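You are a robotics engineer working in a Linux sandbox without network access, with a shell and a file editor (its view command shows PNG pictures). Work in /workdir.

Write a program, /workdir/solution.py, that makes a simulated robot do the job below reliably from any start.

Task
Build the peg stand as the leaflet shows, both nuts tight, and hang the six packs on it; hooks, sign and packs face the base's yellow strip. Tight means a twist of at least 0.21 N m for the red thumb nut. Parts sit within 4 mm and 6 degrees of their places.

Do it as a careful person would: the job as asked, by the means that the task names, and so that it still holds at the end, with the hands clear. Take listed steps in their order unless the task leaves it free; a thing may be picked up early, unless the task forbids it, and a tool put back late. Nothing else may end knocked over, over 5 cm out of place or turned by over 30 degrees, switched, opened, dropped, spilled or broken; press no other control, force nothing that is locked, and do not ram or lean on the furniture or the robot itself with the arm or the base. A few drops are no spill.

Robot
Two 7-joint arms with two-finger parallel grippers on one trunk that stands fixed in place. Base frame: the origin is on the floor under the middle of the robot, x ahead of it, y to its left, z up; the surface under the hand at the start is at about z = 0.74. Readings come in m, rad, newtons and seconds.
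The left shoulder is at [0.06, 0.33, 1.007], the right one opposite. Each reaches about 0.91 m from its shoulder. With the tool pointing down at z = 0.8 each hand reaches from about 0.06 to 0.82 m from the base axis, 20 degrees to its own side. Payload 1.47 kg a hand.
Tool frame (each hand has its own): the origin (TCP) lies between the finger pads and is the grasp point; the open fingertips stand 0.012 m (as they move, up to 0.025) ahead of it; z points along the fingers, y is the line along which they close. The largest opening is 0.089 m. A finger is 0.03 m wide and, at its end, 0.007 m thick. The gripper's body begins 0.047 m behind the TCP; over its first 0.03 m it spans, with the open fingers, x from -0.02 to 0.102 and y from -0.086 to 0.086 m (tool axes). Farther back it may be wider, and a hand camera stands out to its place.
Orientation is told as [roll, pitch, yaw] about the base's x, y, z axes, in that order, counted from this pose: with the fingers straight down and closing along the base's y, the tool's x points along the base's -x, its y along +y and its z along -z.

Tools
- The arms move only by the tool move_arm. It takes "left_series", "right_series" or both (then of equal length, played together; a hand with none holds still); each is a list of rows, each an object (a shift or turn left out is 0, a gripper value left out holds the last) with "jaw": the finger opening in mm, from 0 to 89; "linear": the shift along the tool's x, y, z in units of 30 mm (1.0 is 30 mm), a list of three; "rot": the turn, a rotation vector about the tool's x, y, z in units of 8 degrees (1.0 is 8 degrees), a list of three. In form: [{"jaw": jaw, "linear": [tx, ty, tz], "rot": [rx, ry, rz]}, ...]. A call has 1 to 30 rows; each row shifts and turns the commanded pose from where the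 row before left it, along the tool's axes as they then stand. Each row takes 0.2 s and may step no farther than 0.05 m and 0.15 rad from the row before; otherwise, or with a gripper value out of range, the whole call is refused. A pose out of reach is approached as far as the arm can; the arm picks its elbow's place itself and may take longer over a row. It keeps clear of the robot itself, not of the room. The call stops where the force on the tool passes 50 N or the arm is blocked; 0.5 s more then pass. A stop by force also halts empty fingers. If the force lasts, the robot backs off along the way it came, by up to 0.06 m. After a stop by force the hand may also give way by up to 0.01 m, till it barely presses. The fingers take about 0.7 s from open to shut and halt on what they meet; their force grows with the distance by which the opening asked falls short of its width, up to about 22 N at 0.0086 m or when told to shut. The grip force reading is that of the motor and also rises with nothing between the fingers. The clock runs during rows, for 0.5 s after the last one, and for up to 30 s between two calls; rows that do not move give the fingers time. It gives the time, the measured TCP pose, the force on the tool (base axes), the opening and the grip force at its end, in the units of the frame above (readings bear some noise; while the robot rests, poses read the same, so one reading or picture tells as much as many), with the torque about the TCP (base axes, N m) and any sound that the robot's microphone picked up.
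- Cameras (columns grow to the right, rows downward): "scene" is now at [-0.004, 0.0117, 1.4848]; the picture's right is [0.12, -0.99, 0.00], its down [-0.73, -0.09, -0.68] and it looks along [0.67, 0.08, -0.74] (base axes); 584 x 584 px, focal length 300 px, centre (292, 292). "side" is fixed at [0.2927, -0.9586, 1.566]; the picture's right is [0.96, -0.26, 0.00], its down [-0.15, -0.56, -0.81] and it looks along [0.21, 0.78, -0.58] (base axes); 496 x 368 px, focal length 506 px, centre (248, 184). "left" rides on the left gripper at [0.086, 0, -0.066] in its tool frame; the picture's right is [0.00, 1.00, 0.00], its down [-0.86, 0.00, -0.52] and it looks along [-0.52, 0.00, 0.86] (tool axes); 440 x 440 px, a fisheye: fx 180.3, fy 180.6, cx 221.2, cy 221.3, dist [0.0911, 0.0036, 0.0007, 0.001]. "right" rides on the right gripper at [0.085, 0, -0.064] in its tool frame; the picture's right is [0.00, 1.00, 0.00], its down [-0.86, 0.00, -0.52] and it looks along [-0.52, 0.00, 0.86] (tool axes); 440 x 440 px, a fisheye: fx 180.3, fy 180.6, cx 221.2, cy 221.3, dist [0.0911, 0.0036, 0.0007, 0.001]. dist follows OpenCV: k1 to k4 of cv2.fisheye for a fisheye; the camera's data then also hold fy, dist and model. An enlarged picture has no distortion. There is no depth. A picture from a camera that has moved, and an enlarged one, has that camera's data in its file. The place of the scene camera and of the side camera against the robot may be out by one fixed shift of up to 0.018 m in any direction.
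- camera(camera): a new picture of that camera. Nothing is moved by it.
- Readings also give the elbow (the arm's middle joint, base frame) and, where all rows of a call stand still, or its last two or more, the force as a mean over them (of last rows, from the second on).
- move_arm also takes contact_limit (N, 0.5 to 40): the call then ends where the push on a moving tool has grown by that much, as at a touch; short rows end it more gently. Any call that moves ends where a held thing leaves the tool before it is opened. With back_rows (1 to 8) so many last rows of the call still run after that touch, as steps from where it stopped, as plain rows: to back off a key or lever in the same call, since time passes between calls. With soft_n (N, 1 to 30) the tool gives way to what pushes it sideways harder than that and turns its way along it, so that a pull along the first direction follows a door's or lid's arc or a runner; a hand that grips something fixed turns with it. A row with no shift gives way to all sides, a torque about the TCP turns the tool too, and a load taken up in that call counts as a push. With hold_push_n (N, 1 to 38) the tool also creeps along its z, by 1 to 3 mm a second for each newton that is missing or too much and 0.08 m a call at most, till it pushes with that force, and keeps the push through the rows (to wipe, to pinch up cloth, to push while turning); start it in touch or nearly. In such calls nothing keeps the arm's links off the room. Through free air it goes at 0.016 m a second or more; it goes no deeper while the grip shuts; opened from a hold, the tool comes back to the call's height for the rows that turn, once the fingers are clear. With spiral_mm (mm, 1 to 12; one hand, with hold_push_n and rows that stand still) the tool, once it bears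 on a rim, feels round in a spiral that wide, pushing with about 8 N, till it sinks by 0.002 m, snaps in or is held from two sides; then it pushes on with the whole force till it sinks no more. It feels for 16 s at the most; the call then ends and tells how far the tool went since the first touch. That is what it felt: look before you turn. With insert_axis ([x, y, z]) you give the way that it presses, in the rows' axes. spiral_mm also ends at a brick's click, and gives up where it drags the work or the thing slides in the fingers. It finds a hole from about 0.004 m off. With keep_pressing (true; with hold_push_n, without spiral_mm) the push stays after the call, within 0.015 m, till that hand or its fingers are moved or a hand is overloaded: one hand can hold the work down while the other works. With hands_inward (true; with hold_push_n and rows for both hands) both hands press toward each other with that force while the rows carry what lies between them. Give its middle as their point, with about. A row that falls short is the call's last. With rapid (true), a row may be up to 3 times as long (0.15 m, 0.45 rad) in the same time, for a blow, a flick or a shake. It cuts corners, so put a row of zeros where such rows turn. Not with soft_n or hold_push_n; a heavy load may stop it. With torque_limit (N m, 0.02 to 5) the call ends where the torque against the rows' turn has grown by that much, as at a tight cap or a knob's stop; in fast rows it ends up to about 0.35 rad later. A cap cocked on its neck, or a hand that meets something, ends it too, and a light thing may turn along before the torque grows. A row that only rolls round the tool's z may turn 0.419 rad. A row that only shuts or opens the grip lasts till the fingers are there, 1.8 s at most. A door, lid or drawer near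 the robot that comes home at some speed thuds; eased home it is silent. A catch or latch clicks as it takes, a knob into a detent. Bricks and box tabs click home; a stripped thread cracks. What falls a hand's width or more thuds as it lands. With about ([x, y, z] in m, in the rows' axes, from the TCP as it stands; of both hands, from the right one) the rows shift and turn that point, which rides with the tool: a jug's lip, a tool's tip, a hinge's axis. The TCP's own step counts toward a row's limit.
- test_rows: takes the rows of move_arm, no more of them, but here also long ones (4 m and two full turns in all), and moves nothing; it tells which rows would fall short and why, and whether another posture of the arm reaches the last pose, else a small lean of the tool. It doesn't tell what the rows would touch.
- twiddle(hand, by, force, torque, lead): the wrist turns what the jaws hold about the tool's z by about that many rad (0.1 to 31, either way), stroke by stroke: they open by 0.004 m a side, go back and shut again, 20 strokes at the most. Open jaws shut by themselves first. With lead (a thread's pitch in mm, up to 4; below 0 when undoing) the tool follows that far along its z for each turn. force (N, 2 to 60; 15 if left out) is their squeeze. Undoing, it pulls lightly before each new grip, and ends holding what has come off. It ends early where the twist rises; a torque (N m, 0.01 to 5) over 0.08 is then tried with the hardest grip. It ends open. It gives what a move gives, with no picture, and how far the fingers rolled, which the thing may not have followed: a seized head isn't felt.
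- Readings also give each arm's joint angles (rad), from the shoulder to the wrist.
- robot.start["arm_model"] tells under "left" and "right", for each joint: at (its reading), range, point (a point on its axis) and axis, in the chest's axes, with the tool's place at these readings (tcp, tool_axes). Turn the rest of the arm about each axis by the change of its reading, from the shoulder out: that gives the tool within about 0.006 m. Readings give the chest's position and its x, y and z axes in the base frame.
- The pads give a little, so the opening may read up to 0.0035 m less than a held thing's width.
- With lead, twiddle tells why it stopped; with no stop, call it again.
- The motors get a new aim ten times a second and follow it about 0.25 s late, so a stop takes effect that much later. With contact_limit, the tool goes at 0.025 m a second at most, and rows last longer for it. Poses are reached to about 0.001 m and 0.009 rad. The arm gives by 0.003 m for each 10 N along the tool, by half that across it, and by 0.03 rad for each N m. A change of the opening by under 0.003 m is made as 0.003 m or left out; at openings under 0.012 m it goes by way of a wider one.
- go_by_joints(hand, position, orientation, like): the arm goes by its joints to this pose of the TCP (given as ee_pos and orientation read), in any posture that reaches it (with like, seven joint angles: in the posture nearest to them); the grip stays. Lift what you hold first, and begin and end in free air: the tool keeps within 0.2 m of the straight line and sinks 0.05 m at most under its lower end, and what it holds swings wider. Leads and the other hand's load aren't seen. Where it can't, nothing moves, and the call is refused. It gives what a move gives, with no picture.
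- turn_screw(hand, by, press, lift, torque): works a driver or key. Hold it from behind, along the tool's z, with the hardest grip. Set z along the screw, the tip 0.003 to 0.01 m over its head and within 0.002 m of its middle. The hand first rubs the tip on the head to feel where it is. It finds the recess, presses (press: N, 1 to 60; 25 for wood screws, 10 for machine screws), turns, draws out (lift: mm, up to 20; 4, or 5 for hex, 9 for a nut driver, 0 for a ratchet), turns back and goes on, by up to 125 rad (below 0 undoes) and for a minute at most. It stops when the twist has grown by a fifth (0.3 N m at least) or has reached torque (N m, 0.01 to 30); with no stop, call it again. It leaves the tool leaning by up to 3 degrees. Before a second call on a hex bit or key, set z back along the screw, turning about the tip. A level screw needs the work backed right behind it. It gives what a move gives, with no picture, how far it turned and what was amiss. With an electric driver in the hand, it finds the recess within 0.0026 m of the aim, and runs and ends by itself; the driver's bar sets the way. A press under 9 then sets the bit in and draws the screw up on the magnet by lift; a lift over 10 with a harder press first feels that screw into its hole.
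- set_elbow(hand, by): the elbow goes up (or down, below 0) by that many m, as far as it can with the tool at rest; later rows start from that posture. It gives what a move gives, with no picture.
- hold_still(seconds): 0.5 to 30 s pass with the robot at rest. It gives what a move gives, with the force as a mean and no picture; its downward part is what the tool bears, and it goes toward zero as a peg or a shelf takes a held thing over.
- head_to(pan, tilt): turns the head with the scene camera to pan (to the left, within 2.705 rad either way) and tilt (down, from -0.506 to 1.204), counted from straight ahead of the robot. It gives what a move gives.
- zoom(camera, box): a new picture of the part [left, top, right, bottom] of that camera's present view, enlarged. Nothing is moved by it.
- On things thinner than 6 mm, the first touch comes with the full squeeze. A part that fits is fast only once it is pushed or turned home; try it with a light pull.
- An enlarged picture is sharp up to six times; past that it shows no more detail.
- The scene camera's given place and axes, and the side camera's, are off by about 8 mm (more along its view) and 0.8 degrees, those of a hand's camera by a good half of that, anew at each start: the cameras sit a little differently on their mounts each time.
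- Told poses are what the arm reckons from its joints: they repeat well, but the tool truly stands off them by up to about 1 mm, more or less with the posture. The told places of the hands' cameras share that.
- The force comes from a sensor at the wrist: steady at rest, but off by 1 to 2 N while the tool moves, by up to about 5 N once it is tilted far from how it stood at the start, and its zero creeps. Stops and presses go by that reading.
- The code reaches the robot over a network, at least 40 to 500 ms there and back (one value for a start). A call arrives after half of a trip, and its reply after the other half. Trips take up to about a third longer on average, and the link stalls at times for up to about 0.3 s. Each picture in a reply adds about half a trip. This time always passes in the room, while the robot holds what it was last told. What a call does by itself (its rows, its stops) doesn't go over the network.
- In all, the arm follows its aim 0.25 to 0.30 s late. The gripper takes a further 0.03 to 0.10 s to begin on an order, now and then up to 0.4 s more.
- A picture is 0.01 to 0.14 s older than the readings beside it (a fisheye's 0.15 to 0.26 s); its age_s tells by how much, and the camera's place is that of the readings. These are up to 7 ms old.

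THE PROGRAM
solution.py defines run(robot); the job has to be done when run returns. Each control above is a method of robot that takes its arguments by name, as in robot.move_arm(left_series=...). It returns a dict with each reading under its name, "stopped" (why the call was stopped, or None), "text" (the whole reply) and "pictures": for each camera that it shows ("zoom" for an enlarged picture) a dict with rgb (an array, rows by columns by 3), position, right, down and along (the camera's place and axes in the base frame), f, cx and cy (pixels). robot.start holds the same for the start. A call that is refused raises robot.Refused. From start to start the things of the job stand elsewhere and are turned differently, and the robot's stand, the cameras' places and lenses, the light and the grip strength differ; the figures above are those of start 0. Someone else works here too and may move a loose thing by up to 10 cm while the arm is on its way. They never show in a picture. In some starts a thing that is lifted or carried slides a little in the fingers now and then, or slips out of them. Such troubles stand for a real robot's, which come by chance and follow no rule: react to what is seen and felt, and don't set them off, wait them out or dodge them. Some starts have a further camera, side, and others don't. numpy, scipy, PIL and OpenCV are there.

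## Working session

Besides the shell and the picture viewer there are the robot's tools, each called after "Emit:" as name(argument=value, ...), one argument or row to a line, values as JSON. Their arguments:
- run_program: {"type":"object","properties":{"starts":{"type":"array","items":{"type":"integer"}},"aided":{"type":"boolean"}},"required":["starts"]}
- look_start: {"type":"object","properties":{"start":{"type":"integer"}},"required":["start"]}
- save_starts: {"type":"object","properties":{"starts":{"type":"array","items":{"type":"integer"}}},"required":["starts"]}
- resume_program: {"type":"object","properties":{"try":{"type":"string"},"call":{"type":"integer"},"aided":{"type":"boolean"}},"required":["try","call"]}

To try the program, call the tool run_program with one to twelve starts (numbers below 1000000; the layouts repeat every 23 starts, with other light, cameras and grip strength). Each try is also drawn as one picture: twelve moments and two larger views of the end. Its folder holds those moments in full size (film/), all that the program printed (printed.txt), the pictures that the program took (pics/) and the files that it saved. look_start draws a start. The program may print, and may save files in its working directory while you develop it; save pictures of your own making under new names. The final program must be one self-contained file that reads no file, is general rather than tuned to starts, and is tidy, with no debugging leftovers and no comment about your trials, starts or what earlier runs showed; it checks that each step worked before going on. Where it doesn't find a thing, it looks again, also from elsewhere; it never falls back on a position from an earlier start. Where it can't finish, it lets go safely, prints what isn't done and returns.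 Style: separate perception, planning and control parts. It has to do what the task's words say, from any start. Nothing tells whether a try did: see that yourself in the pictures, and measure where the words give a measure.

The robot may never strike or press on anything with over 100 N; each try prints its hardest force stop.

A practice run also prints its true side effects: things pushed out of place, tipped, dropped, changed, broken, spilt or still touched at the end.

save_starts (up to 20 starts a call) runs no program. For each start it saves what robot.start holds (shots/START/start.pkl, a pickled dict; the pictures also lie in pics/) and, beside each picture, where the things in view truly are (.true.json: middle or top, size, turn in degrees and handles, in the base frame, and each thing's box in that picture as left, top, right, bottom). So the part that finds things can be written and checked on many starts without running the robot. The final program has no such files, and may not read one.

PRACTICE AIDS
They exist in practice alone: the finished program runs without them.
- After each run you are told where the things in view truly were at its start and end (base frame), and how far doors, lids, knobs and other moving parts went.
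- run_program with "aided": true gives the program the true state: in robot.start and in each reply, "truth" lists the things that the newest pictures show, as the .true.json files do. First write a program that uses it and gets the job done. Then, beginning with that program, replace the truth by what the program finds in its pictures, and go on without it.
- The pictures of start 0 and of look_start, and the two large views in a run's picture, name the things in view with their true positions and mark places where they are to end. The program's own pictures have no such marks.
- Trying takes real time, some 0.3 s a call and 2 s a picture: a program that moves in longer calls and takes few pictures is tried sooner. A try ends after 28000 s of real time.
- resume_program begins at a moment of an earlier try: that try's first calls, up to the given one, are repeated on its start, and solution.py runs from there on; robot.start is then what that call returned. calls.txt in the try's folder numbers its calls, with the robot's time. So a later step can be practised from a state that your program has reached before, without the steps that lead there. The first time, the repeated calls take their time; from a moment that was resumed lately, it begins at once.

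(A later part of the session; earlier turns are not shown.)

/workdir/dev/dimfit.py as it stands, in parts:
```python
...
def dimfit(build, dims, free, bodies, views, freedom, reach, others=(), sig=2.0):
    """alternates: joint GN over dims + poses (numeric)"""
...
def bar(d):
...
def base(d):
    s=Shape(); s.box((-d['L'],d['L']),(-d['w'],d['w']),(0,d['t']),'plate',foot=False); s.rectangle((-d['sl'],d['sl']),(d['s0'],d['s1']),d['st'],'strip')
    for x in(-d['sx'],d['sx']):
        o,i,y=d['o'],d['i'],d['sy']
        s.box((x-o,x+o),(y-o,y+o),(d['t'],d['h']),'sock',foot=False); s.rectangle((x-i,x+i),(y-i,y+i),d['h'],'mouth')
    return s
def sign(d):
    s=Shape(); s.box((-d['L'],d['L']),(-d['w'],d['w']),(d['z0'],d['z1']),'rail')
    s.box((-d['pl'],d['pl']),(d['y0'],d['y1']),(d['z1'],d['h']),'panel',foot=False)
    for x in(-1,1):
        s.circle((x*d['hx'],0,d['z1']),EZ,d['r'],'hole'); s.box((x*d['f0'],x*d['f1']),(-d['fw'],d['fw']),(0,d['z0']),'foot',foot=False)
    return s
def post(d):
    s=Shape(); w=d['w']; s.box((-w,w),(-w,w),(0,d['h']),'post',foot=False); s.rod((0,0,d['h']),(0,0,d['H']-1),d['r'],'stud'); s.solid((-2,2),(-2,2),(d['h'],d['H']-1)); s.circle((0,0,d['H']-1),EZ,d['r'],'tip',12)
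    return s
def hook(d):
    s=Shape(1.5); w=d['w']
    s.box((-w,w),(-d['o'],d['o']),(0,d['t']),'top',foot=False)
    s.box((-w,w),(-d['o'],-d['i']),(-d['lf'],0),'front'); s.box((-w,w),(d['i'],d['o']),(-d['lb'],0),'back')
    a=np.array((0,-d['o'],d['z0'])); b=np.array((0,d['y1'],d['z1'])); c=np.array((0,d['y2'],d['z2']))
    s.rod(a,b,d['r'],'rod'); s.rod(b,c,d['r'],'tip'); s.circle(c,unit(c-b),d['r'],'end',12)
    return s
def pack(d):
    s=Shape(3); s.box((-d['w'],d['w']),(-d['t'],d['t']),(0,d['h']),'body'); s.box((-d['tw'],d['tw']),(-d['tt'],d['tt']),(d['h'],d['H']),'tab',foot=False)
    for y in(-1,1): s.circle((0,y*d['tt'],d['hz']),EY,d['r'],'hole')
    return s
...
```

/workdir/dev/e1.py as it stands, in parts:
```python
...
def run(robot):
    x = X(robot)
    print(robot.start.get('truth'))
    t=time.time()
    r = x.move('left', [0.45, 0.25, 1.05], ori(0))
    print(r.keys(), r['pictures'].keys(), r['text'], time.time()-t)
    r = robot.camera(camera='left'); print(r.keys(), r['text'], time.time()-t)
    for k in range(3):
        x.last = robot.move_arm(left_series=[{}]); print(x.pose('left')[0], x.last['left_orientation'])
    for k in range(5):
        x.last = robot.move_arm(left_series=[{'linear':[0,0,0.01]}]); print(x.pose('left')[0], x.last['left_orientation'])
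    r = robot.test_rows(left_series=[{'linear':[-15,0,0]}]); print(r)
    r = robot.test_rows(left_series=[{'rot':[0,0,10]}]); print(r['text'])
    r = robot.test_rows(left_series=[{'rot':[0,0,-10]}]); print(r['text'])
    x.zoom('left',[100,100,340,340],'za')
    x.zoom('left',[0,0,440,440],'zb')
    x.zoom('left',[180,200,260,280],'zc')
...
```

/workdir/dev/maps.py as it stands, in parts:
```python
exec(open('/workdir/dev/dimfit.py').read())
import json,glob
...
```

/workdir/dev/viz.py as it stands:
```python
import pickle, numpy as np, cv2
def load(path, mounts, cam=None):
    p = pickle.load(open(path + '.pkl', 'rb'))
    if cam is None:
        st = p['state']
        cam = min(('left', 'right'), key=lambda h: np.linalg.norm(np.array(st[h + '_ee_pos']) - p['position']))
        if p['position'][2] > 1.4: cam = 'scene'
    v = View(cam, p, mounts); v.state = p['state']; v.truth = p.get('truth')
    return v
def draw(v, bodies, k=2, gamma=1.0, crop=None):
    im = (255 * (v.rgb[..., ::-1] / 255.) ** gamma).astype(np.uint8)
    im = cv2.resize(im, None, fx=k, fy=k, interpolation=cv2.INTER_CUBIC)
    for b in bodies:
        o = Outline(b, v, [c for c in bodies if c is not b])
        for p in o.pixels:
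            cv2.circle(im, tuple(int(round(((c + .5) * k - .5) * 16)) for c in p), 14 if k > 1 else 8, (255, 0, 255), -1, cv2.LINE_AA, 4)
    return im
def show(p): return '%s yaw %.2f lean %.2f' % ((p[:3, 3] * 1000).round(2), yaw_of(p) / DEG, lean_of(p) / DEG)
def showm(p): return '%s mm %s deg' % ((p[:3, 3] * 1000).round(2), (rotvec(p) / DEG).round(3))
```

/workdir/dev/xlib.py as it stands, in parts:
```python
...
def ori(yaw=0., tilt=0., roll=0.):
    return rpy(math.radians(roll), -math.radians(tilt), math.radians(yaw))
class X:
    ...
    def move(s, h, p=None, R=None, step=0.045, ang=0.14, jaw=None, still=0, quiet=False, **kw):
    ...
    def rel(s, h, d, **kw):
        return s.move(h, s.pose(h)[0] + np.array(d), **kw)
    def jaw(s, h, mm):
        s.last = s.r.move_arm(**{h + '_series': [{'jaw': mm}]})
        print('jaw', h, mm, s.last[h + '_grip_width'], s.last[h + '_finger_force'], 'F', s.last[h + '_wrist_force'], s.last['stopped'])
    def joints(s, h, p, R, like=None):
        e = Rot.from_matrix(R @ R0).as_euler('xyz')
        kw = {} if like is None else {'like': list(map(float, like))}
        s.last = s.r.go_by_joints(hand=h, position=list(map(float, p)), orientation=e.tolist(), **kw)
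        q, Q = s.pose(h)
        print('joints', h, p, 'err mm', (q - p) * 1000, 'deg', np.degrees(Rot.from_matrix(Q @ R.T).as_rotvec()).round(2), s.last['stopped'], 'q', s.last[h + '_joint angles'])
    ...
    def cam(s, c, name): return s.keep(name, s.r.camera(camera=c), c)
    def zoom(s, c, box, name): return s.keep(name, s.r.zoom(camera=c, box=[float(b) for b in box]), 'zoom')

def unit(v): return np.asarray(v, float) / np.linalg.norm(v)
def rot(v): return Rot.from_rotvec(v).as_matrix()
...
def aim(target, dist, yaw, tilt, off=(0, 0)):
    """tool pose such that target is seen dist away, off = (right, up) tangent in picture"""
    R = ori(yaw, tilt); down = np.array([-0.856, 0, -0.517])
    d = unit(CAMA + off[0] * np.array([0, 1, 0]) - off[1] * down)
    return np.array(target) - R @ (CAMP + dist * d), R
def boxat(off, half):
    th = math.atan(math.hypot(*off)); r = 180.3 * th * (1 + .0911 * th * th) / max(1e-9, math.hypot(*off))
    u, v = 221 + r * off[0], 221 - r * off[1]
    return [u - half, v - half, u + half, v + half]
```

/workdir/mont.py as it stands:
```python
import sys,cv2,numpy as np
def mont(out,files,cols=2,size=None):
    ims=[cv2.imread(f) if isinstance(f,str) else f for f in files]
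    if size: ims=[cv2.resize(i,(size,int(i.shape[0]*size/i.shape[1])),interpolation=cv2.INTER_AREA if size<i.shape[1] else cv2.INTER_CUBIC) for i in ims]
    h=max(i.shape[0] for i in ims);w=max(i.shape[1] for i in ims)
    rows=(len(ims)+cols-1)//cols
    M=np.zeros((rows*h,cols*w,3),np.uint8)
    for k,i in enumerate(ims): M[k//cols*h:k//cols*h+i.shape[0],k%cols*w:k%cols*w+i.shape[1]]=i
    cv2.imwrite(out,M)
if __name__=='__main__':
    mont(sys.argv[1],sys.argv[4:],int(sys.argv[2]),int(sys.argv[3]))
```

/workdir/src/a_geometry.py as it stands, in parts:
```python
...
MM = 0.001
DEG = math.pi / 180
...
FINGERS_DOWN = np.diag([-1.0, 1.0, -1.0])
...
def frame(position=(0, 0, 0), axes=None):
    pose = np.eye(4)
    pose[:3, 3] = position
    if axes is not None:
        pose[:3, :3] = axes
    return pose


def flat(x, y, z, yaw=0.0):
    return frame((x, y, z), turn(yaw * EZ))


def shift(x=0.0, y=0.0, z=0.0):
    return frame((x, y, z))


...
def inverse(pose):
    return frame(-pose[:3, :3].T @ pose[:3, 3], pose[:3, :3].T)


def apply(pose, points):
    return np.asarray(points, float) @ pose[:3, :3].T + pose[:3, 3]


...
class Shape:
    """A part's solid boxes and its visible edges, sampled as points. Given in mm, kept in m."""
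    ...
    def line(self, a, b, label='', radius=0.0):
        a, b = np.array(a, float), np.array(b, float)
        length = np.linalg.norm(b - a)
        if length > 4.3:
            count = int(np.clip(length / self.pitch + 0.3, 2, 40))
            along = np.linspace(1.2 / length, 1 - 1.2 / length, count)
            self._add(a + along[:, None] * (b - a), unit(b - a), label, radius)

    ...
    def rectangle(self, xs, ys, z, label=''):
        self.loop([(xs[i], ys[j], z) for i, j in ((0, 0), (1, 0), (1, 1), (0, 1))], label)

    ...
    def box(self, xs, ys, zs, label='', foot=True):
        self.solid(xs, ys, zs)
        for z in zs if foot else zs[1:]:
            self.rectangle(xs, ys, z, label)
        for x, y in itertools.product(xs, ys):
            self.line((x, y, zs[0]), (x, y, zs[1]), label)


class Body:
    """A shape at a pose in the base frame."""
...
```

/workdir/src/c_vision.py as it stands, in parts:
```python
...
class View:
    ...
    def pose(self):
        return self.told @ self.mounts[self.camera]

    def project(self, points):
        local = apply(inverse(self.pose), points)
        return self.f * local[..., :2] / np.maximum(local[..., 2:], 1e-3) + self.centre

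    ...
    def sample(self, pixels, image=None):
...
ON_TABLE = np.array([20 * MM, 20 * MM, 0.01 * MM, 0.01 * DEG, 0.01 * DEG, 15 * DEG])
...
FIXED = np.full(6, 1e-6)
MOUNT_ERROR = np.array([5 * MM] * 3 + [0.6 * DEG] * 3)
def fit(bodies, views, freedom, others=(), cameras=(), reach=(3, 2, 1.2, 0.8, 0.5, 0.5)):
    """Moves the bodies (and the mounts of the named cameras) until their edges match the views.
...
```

View /tmp/a.png

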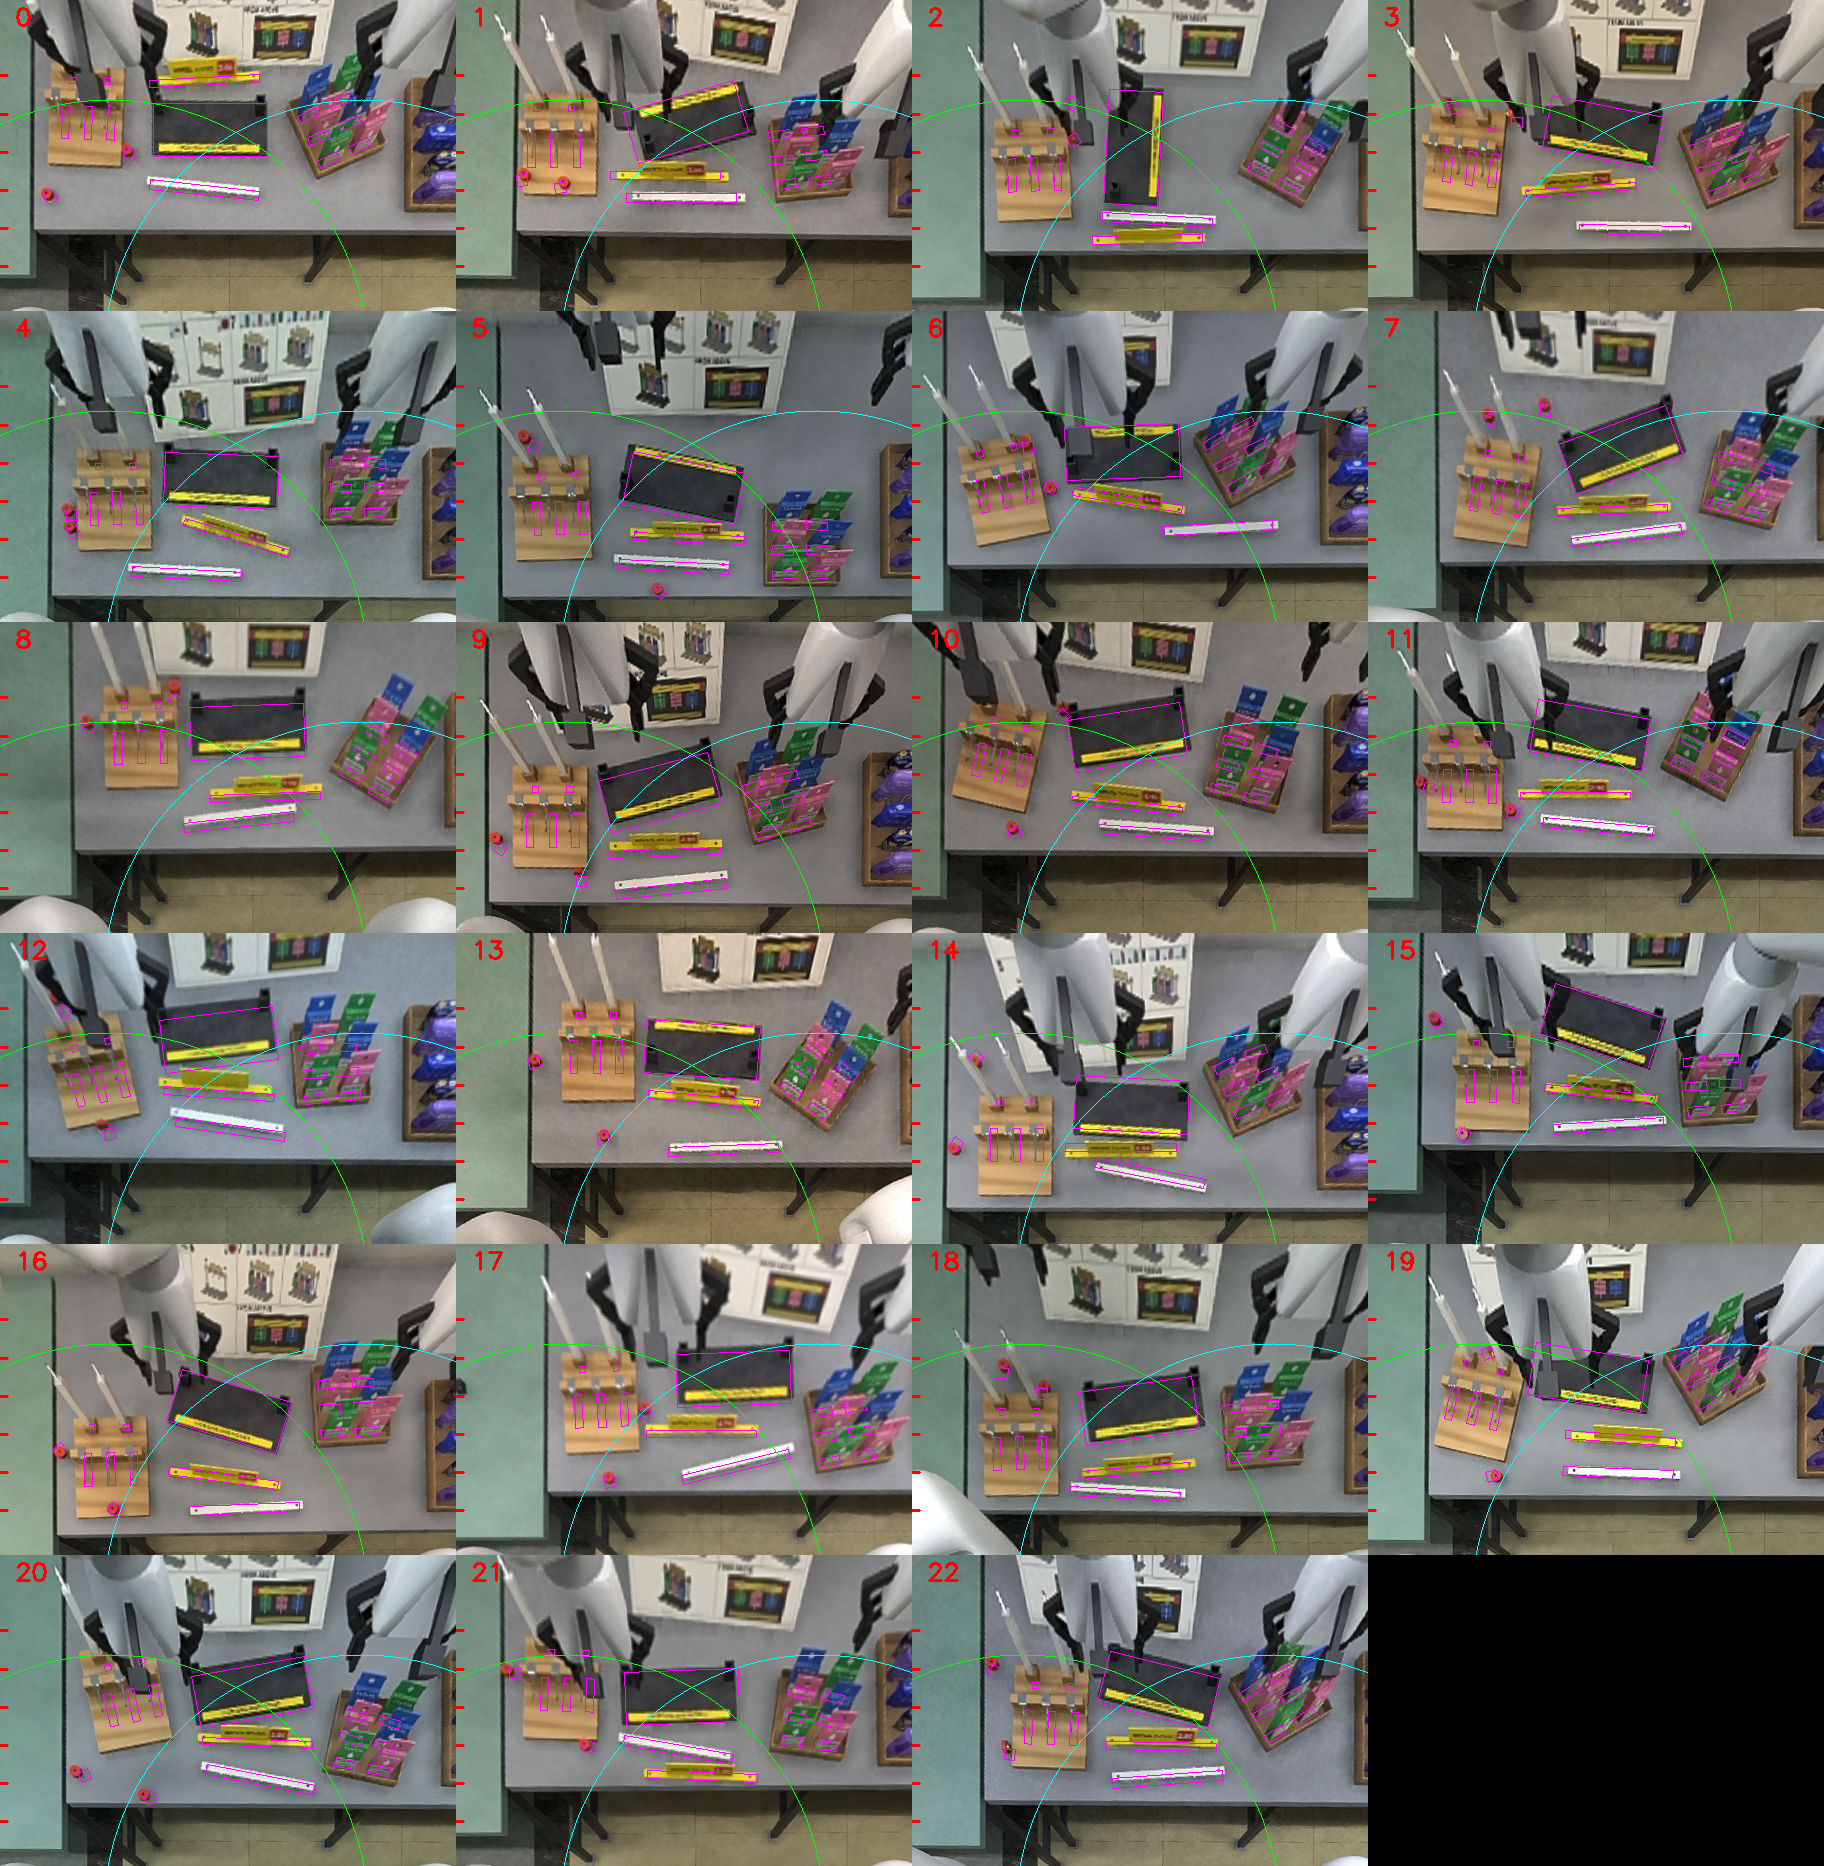

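```bash
cd /workdir
cat > dev/e5.py <<'E'
import sys
def run(robot):
    sys.stdout = open('log.txt', 'w')
    x = X(robot)
    x.move('right',[.30,-.62,1.08],ori(-70)); x.move('left',[.30,.6,1.08],ori(80))
    x.last=robot.head_to(pan=0.0,tilt=0.88)
    p=x.cam('scene','all')
    def zs(pts,name):
        d=np.array(pts)-p['position']; u=p['cx']+p['f']*(d@p['right'])/(d@p['along']); v=p['cy']+p['f']*(d@p['down'])/(d@p['along'])
        c=np.array([u.max()+u.min(),v.max()+v.min()])/2; h=max(np.ptp(u),np.ptp(v))/2
        x.zoom('scene',[c[0]-h,c[1]-h,c[0]+h,c[1]+h],name)
    zs([[.3,.5,.74],[.7,.2,.94],[.3,.2,.74]],'board'); zs([[.3,.2,.74],[.7,-.15,.74],[.3,-.15,.74]],'mid'); zs([[.45,-.15,.74],[.7,-.45,.86],[.45,-.45,.74]],'tray')
    zs([[.7,.25,.74],[.7,-.2,.74],[.85,0,1.05]],'leaf'); zs([[.7,.03,.74],[.7,-.17,.74],[.76,-.07,.85]],'above')
    def shot(h, name, target, dist, yaw, tilt, half, off=(0, 0.25)):
        P, R = aim(target, dist, yaw, tilt, off); x.move(h, P, R); x.zoom(h, boxat(off, half), name)
    shot('left','b0',[.43,.33,.76],.36,30,0,85); shot('left','b1',[.43,.33,.76],.36,90,20,85); shot('left','b2',[.43,.33,.76],.36,170,10,85)
    shot('left','c0',[.53,.02,.75],.36,100,0,85);shot('left','c1',[.53,.02,.75],.36,30,0,85);shot('left','c2',[.53,.02,.75],.36,-30,10,85)
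    shot('left','lf',[.8,.02,.85],.5,-20,35,110)
    for i,(a,w) in enumerate([(0,89),(0,36),(0,3),(90,36)]):
        Z=np.array([0,-1.,0]); los=unit(np.array([.42,0,1.15])-p['position']); Xv=rot(Z*np.radians(a))@-los; Xv=unit(Xv-Z*(Xv@Z))
        R=np.column_stack([Xv,np.cross(Z,Xv),Z]); P=np.array([.42,-.06,1.15])
        if i==0: x.move('left',[.42,.1,1.15],ori(0)); x.joints('left',P,R)
        x.move('left',P,R,jaw=w,still=5); zs([P+[0,-.04,0],P+[0,.2,0]],'grip%d'%i)
    x.joints('left',np.array([.4,.2,1.1]),ori(30))
    x.move('left',[.33,.15,.85],ori(30))
    for w in(89,56,28,16,0):
        x.jaw('left',w); x.move('left',[.33,.15,.775]); x.move('left',[.33,.15,.74],step=.002,contact_limit=3); print('TOUCH',w,x.last['left_ee_pos'],x.last['left_wrist_force'],x.last['stopped']); x.rel('left',[0,0,.02])
    x.move('left',[.33,.15,1.08]);x.move('left',[.30,.6,1.08],ori(80))
    shot('right','t0',[.57,-.29,.76],.38,-20,0,85); shot('right','t1',[.57,-.29,.76],.38,-90,15,85); shot('right','d0',[.53,.02,.75],.36,-100,0,85);shot('right','d1',[.53,.02,.75],.36,-30,0,85);shot('right','d2',[.53,.02,.75],.36,30,10,85)
    sys.stdout.flush()
E
cat dev/xlib.py dev/e5.py > solution.py
```

```text
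(no output)
```

Emit:
run_program(
  starts=[16],
)

```text
start 16: the program ran to its end; ended at 114 s after 67 calls; force stops 0; side effects: none; picture: runs/008_start16/film.png
truly, at the start (base frame, m): peg stand base middle [0.559, 0.018, 0.762], turned -107.0 degrees; white post middle [0.516, 0.376, 0.842], turned -89.0 degrees; white post middle [0.518, 0.286, 0.842], turned -89.0 degrees; cross bar middle [0.303, -0.023, 0.748], turned -88.0 degrees; header sign middle [0.384, 0.032, 0.766], turned -98.0 degrees; peg hook middle [0.406, 0.388, 0.775], turned -89.0 degrees; green hand wipes pack middle [0.502, -0.252, 0.798], turned -85.0 degrees; green hand wipes pack middle [0.636, -0.336, 0.798], turned -90.0 degrees; peg hook middle [0.407, 0.328, 0.775], turned -89.0 degrees; pink face wipes pack middle [0.506, -0.342, 0.798], turned -85.0 degrees; pink face wipes pack middle [0.566, -0.249, 0.798], turned -90.0 degrees; peg hook middle [0.409, 0.268, 0.775], turned -89.0 degrees; blue lens wipes pack middle [0.631, -0.246, 0.798], turned -85.0 degrees; blue lens wipes pack middle [0.571, -0.339, 0.798], turned -90.0 degrees; red thumb nut middle [0.457, 0.461, 0.748], turned 43.0 degrees; red thumb nut middle [0.302, 0.319, 0.76], turned -31.0 degrees
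truly, at the end (base frame, m): peg stand base middle [0.559, 0.018, 0.762], turned -107.0 degrees; white post middle [0.516, 0.376, 0.842], turned -89.0 degrees; white post middle [0.518, 0.286, 0.842], turned -89.0 degrees; cross bar middle [0.303, -0.023, 0.748], turned -88.0 degrees; header sign middle [0.384, 0.032, 0.766], turned -98.0 degrees; peg hook middle [0.406, 0.388, 0.775], turned -89.0 degrees; green hand wipes pack middle [0.502, -0.252, 0.798], turned -85.0 degrees; green hand wipes pack middle [0.636, -0.336, 0.798], turned -90.0 degrees; peg hook middle [0.407, 0.328, 0.775], turned -89.0 degrees; pink face wipes pack middle [0.506, -0.342, 0.798], turned -85.0 degrees; pink face wipes pack middle [0.566, -0.249, 0.798], turned -90.0 degrees; peg hook middle [0.409, 0.268, 0.775], turned -89.0 degrees; blue lens wipes pack middle [0.631, -0.246, 0.798], turned -85.0 degrees; blue lens wipes pack middle [0.571, -0.339, 0.798], turned -90.0 degrees; red thumb nut middle [0.457, 0.461, 0.748], turned 43.0 degrees; red thumb nut middle [0.302, 0.319, 0.76], turned -31.0 degrees
```

```bash
cd /workdir; grep TOUCH runs/008_start16/log.txt | cut -c1-150; cat > dev/m3.py <<'E'
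exec(open('/workdir/dev/dimfit.py').read())
D='/workdir/runs/008_start16/'
M={c:np.eye(4) for c in('left','right','scene')}
ims=[]
for i in range(4):
    v=load(D+'grip%d'%i,M,'scene'); st=v.state
    T=frame(st['left_ee_pos'],Rotation.from_euler('xyz',st['left_orientation']).as_matrix()@FINGERS_DOWN)
    k=2.6; a=np.arange(-120,120,1/k); b=np.arange(-210,50,1/k)
    A,B=np.meshgrid(a,b); Z=0*A
    P=np.stack([Z,A,B] if i<3 else [A,Z,B],-1)*MM
    im=np.ascontiguousarray((255*(v.sample(v.project(apply(T,P)),v.rgb)[...,::-1]/255.)**.6).astype(np.uint8))
    for g in range(-120,120,20): cv2.line(im,(int((g+120)*k),0),(int((g+120)*k),999),(0,200,0) if g else (0,0,255),1); cv2.putText(im,str(g),(int((g+120)*k)+2,12),0,.4,(0,0,255))
    for g in range(-200,50,20): cv2.line(im,(0,int((g+210)*k)),(999,int((g+210)*k)),(0,200,0) if g else (0,0,255),1); cv2.putText(im,str(g),(2,int((g+210)*k)-2),0,.4,(0,0,255))
    ims.append(im)
mont('/tmp/a.png',[ims[0],ims[1],ims[3]],3)
E
python3 dev/m3.py
```

```text
TOUCH 89 [0.3299, 0.1496, 0.7522] [0.1, 0.2, 0.1] stopped in row 14 (left hand): the force on the tool changed by as much as was asked; the commanded 
TOUCH 56 [0.3305, 0.1502, 0.7616] [0.0, -0.4, 0.5] stopped in row 9 (left hand): the force on the tool changed by as much as was asked; the commanded 
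TOUCH 28 [0.3302, 0.1495, 0.765] [0.0, -0.1, 0.0] stopped in row 8 (left hand): the force on the tool changed by as much as was asked; the commanded p
TOUCH 16 [0.3302, 0.1503, 0.7652] [-0.2, -0.2, 0.3] stopped in row 7 (left hand): the force on the tool changed by as much as was asked; the commanded
TOUCH 0 [0.3301, 0.1497, 0.7642] [-0.1, -0.2, 0.3] stopped in row 8 (left hand): the force on the tool changed by as much as was asked; the commanded 
```

View /tmp/a.png

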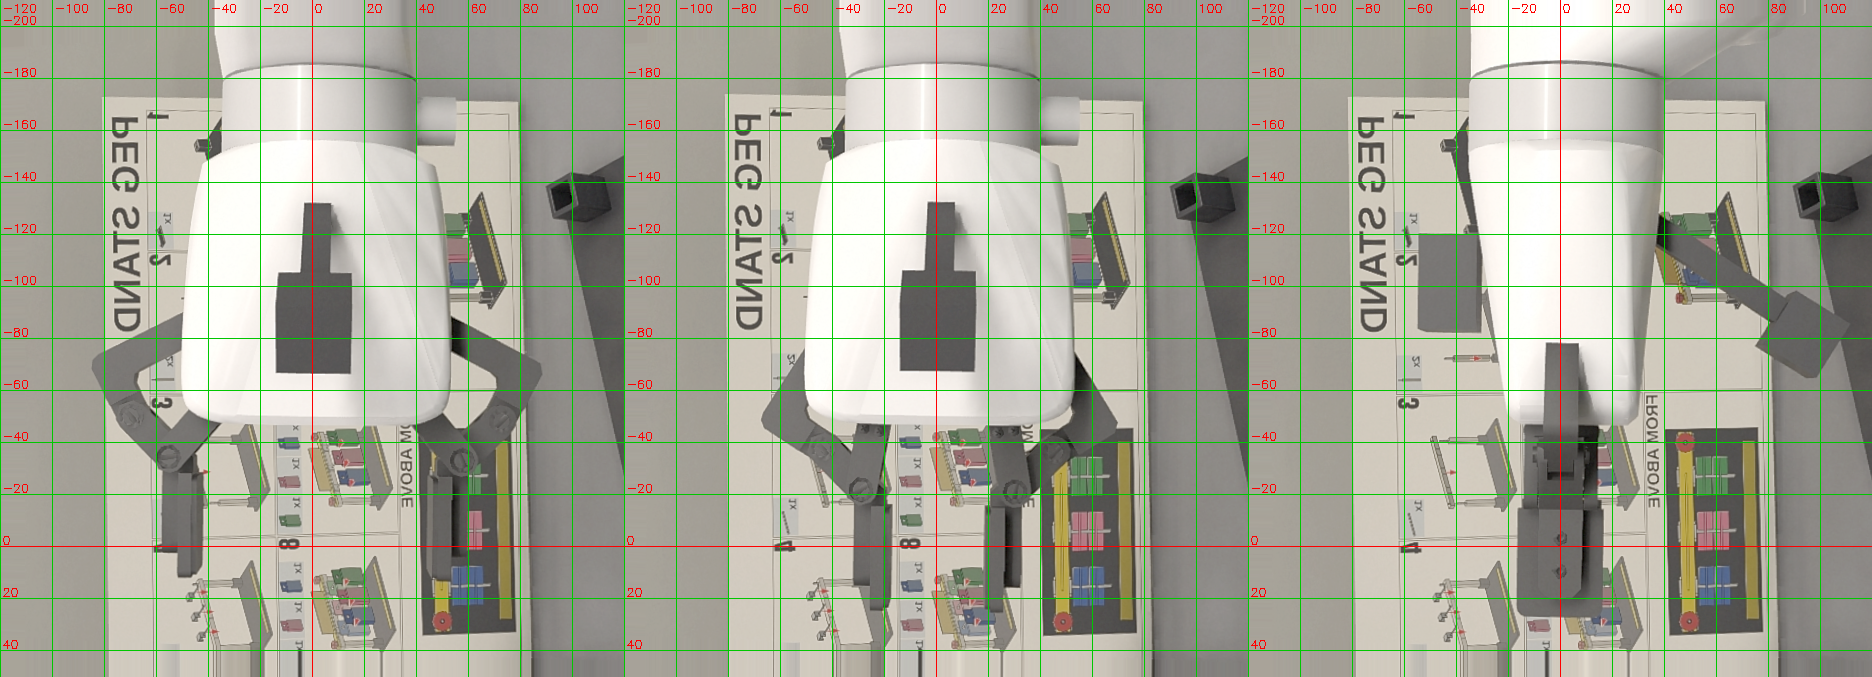

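```bash
cd /workdir
cat > dev/m4.py <<'E'
exec(open('/workdir/dev/dimfit.py').read())
D='/workdir/runs/008_start16/'
M={c:np.eye(4) for c in('left','right','scene')}
MOUNT_ERROR[:]=[6*MM,6*MM,10*MM,.8*DEG,.8*DEG,.8*DEG]
L=lambda s:[load(D+n,M) for n in s.split()]
db=dict(L=145,w=10,h=16,hx=130,r=3.75,p=80,ri=10.7,ro=14.3,rw=12.4)
da=dict(L=149.8,w=69.9,t=10,sl=130,s0=-64,s1=-46,st=10.4,sx=130,sy=40,o=12.1,i=8.35,h=44)
ds=dict(L=145,w=10,z0=4,z1=8,pl=85,y0=-1.5,y1=1.5,h=53,hx=130,r=3.8,f0=115,f1=145,fw=10)
B=[Body('bar',bar(db),flat(.303,-.023,.74,-88*DEG)),Body('base',base(da),flat(.559,.018,.74,-107*DEG)),Body('sign',sign(ds),flat(.384,.032,.74,-98*DEG))]
for c,V in(('left',L('c0 c1 c2')),('right',L('d0 d1 d2')),('scene',L('mid board tray'))):
    print(c,fit(B,V,FIXED,cameras=[c],reach=(20,14,10,8,6,4,3,2,1)),showm(M[c]))
V=L('c0 c1 c2 d0 d1 d2 mid')
print(fit(B,V,ON_TABLE,cameras=list(M),reach=(2,1,1,.5,.5)),[showm(m) for m in M.values()],[show(b.pose) for b in B])
dimfit(base,da,'L w t sl s0 s1 st sx sy o i h'.split(),B[1:2],V,ON_TABLE,(1,1,.5,.5))
dimfit(sign,ds,'L w z1 pl y0 y1 h hx r f0'.split(),B[2:],V,ON_TABLE,(1,1,.5,.5))
def board(d):
    s=Shape(4); s.box((-d['w'],d['w']),(d['y0'],d['y1']),(0,12),'board',foot=False); s.box((-d['rl'],d['rl']),(-d['rw'],d['rw']),(12,d['rh']),'rack',foot=False)
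    for x in(-45,45): s.box((x-d['o'],x+d['o']),(d['py']-d['o'],d['py']+d['o']),(12,d['ph']),'holder',foot=False)
    return s
dd=dict(w=100,y0=-135,y1=110,rl=90,rw=10,rh=43,o=14,py=80,ph=35)
W=[Body('board',board(dd),flat(.437,.329,.74,-89*DEG))]
dimfit(board,dd,list(dd),W,L('b0 b1 b2 board'),np.array([1*MM,1*MM,1e-5,1e-4,1e-4,DEG]),(10,8,6,4,3,2,1,1),sig=10)
dp=dict(w=8,h=145,H=180,r=2.9)
P=[Body('post',post(dp),flat(.516,.376,.752,-89*DEG)),Body('post',post(dp),flat(.518,.286,.752,-89*DEG))]
print(fit(P,L('b0 b1 b2 board'),ON_TABLE,W),[show(inverse(W[0].pose)@b.pose) for b in P])
dh=dict(w=10,o=12.85,i=10.6,t=2,lf=17,lb=12,z0=-14,y1=-63,z1=-14,y2=-73,z2=-9,r=2)
H=[Body('hook',hook(dh),W[0].pose@shift(x,0,.043)) for x in(-.06,0,.06)]
print(fit(H,L('b0 b1 b2'),np.array([3*MM,3*MM,2*MM,DEG,1e-4,DEG]),W),[show(inverse(W[0].pose)@b.pose) for b in H])
dk=dict(w=28,t=11,h=77,tw=28,tt=1.5,H=108,hz=94,r=5.5)
K=[Body('pack',pack(dk),flat(x,y,.744,a*DEG)) for x,y,a in[(.502,-.252,-85),(.506,-.342,-85),(.566,-.249,-90),(.571,-.339,-90),(.631,-.246,-85),(.636,-.336,-90)]]
fit(K,L('t0 t1 tray'),ON_TABLE)
def tray(d):
    s=Shape(4); a,b,t,h=d['w'],d['l'],d['t'],d['h']
    s.rectangle((-a,a),(-b,b),h); s.rectangle((-a+t,a-t),(-b+t,b-t),h); return s
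dt=dict(w=95,l=105,t=4,h=25)
T=[Body('tray',tray(dt),flat(.569,-.294,.74,-87.5*DEG))]
dimfit(tray,dt,list(dt),T,L('t0 t1 tray'),ON_TABLE,(10,8,6,4,3,2,1,1),K,sig=10)
print([show(inverse(T[0].pose)@b.pose) for b in K])
A=B+W+P+H+K+T
mont('/tmp/a.png',[draw(v,A,2,0.8) for v in L('b0 b1 t1 board')]+[load(D+n,M).rgb[...,::-1] for n in('leaf','above')],3,620)
E
python3 dev/m4.py
```

```text
left [0.9302 0.9143 0.9421] [ 5.24  6.96 -3.81] mm [0.253 0.12  0.506] deg
right [0.315  0.6396 0.7069] [ 0.79  3.21 -2.38] mm [ 0.305 -0.302  1.026] deg
scene [0.8021 0.9817 0.7847] [-2.68  7.02 -3.93] mm [0.785 0.089 0.602] deg
[0.7556 0.8274 0.7956] ['[ 3.74  5.61 -3.88] mm [0.065 0.479 0.161] deg', '[-0.43  2.23 -2.14] mm [0.192 0.004 0.629] deg', '[ 2.37  5.8  -3.28] mm [ 0.704 -0.254  0.256] deg'] ['[303.46 -24.73 740.  ] yaw -87.04 lean 0.00', '[558.67  18.41 740.  ] yaw -106.56 lean 0.00', '[383.99  30.71 740.  ] yaw -97.50 lean 0.00']
{'L': 150.06, 'w': 69.66, 't': 9.17, 'sl': 130.23, 's0': -64.74, 's1': -46.26, 'st': 10.88, 'sx': 130.07, 'sy': 39.5, 'o': 11.93, 'i': 8.31, 'h': 43.97} ['[559.17  18.32 740.  ] yaw -106.58 lean 0.00']
{'L': 144.96, 'w': 10.03, 'z1': 8.05, 'pl': 84.68, 'y0': -1.45, 'y1': 1.35, 'h': 53.02, 'hx': 130.05, 'r': 3.96, 'f0': 115.0} ['[384.02  30.64 740.  ] yaw -97.50 lean 0.00']
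{'w': 94.84, 'y0': -139.57, 'y1': 110.63, 'rl': 89.5, 'rw': 11.3, 'rh': 40.57, 'o': 14.55, 'py': 81.01, 'ph': 33.88} ['[436.06 328.7  740.  ] yaw -88.01 lean 0.00']
[0.6142 0.6434] ['[-44.97  81.47  12.  ] yaw -0.59 lean 0.00', '[45.18 81.3  12.  ] yaw 0.03 lean 0.00']
[0.7873 0.8601 0.75  ] ['[-59.8    1.22  43.94] yaw -0.04 lean 0.15', '[ 0.2   1.34 44.11] yaw 0.23 lean 0.02', '[59.68  1.27 43.12] yaw -0.15 lean 1.02']
{'w': 92.52, 'l': 97.72, 't': 0.0, 'h': 25.3} ['[ 570.57 -294.61  740.  ] yaw -86.71 lean 0.00']
['[-47.19 -65.83   4.01] yaw 5.84 lean 0.00', '[ 41.88 -67.25   4.  ] yaw 1.66 lean 0.00', '[-45.32   0.15   4.  ] yaw -3.17 lean 0.00', '[46.05 -0.36  4.  ] yaw -4.49 lean 0.00', '[-45.27  64.2    4.  ] yaw -0.19 lean 0.00', '[45.45 64.54  3.99] yaw -4.88 lean 0.00']
```

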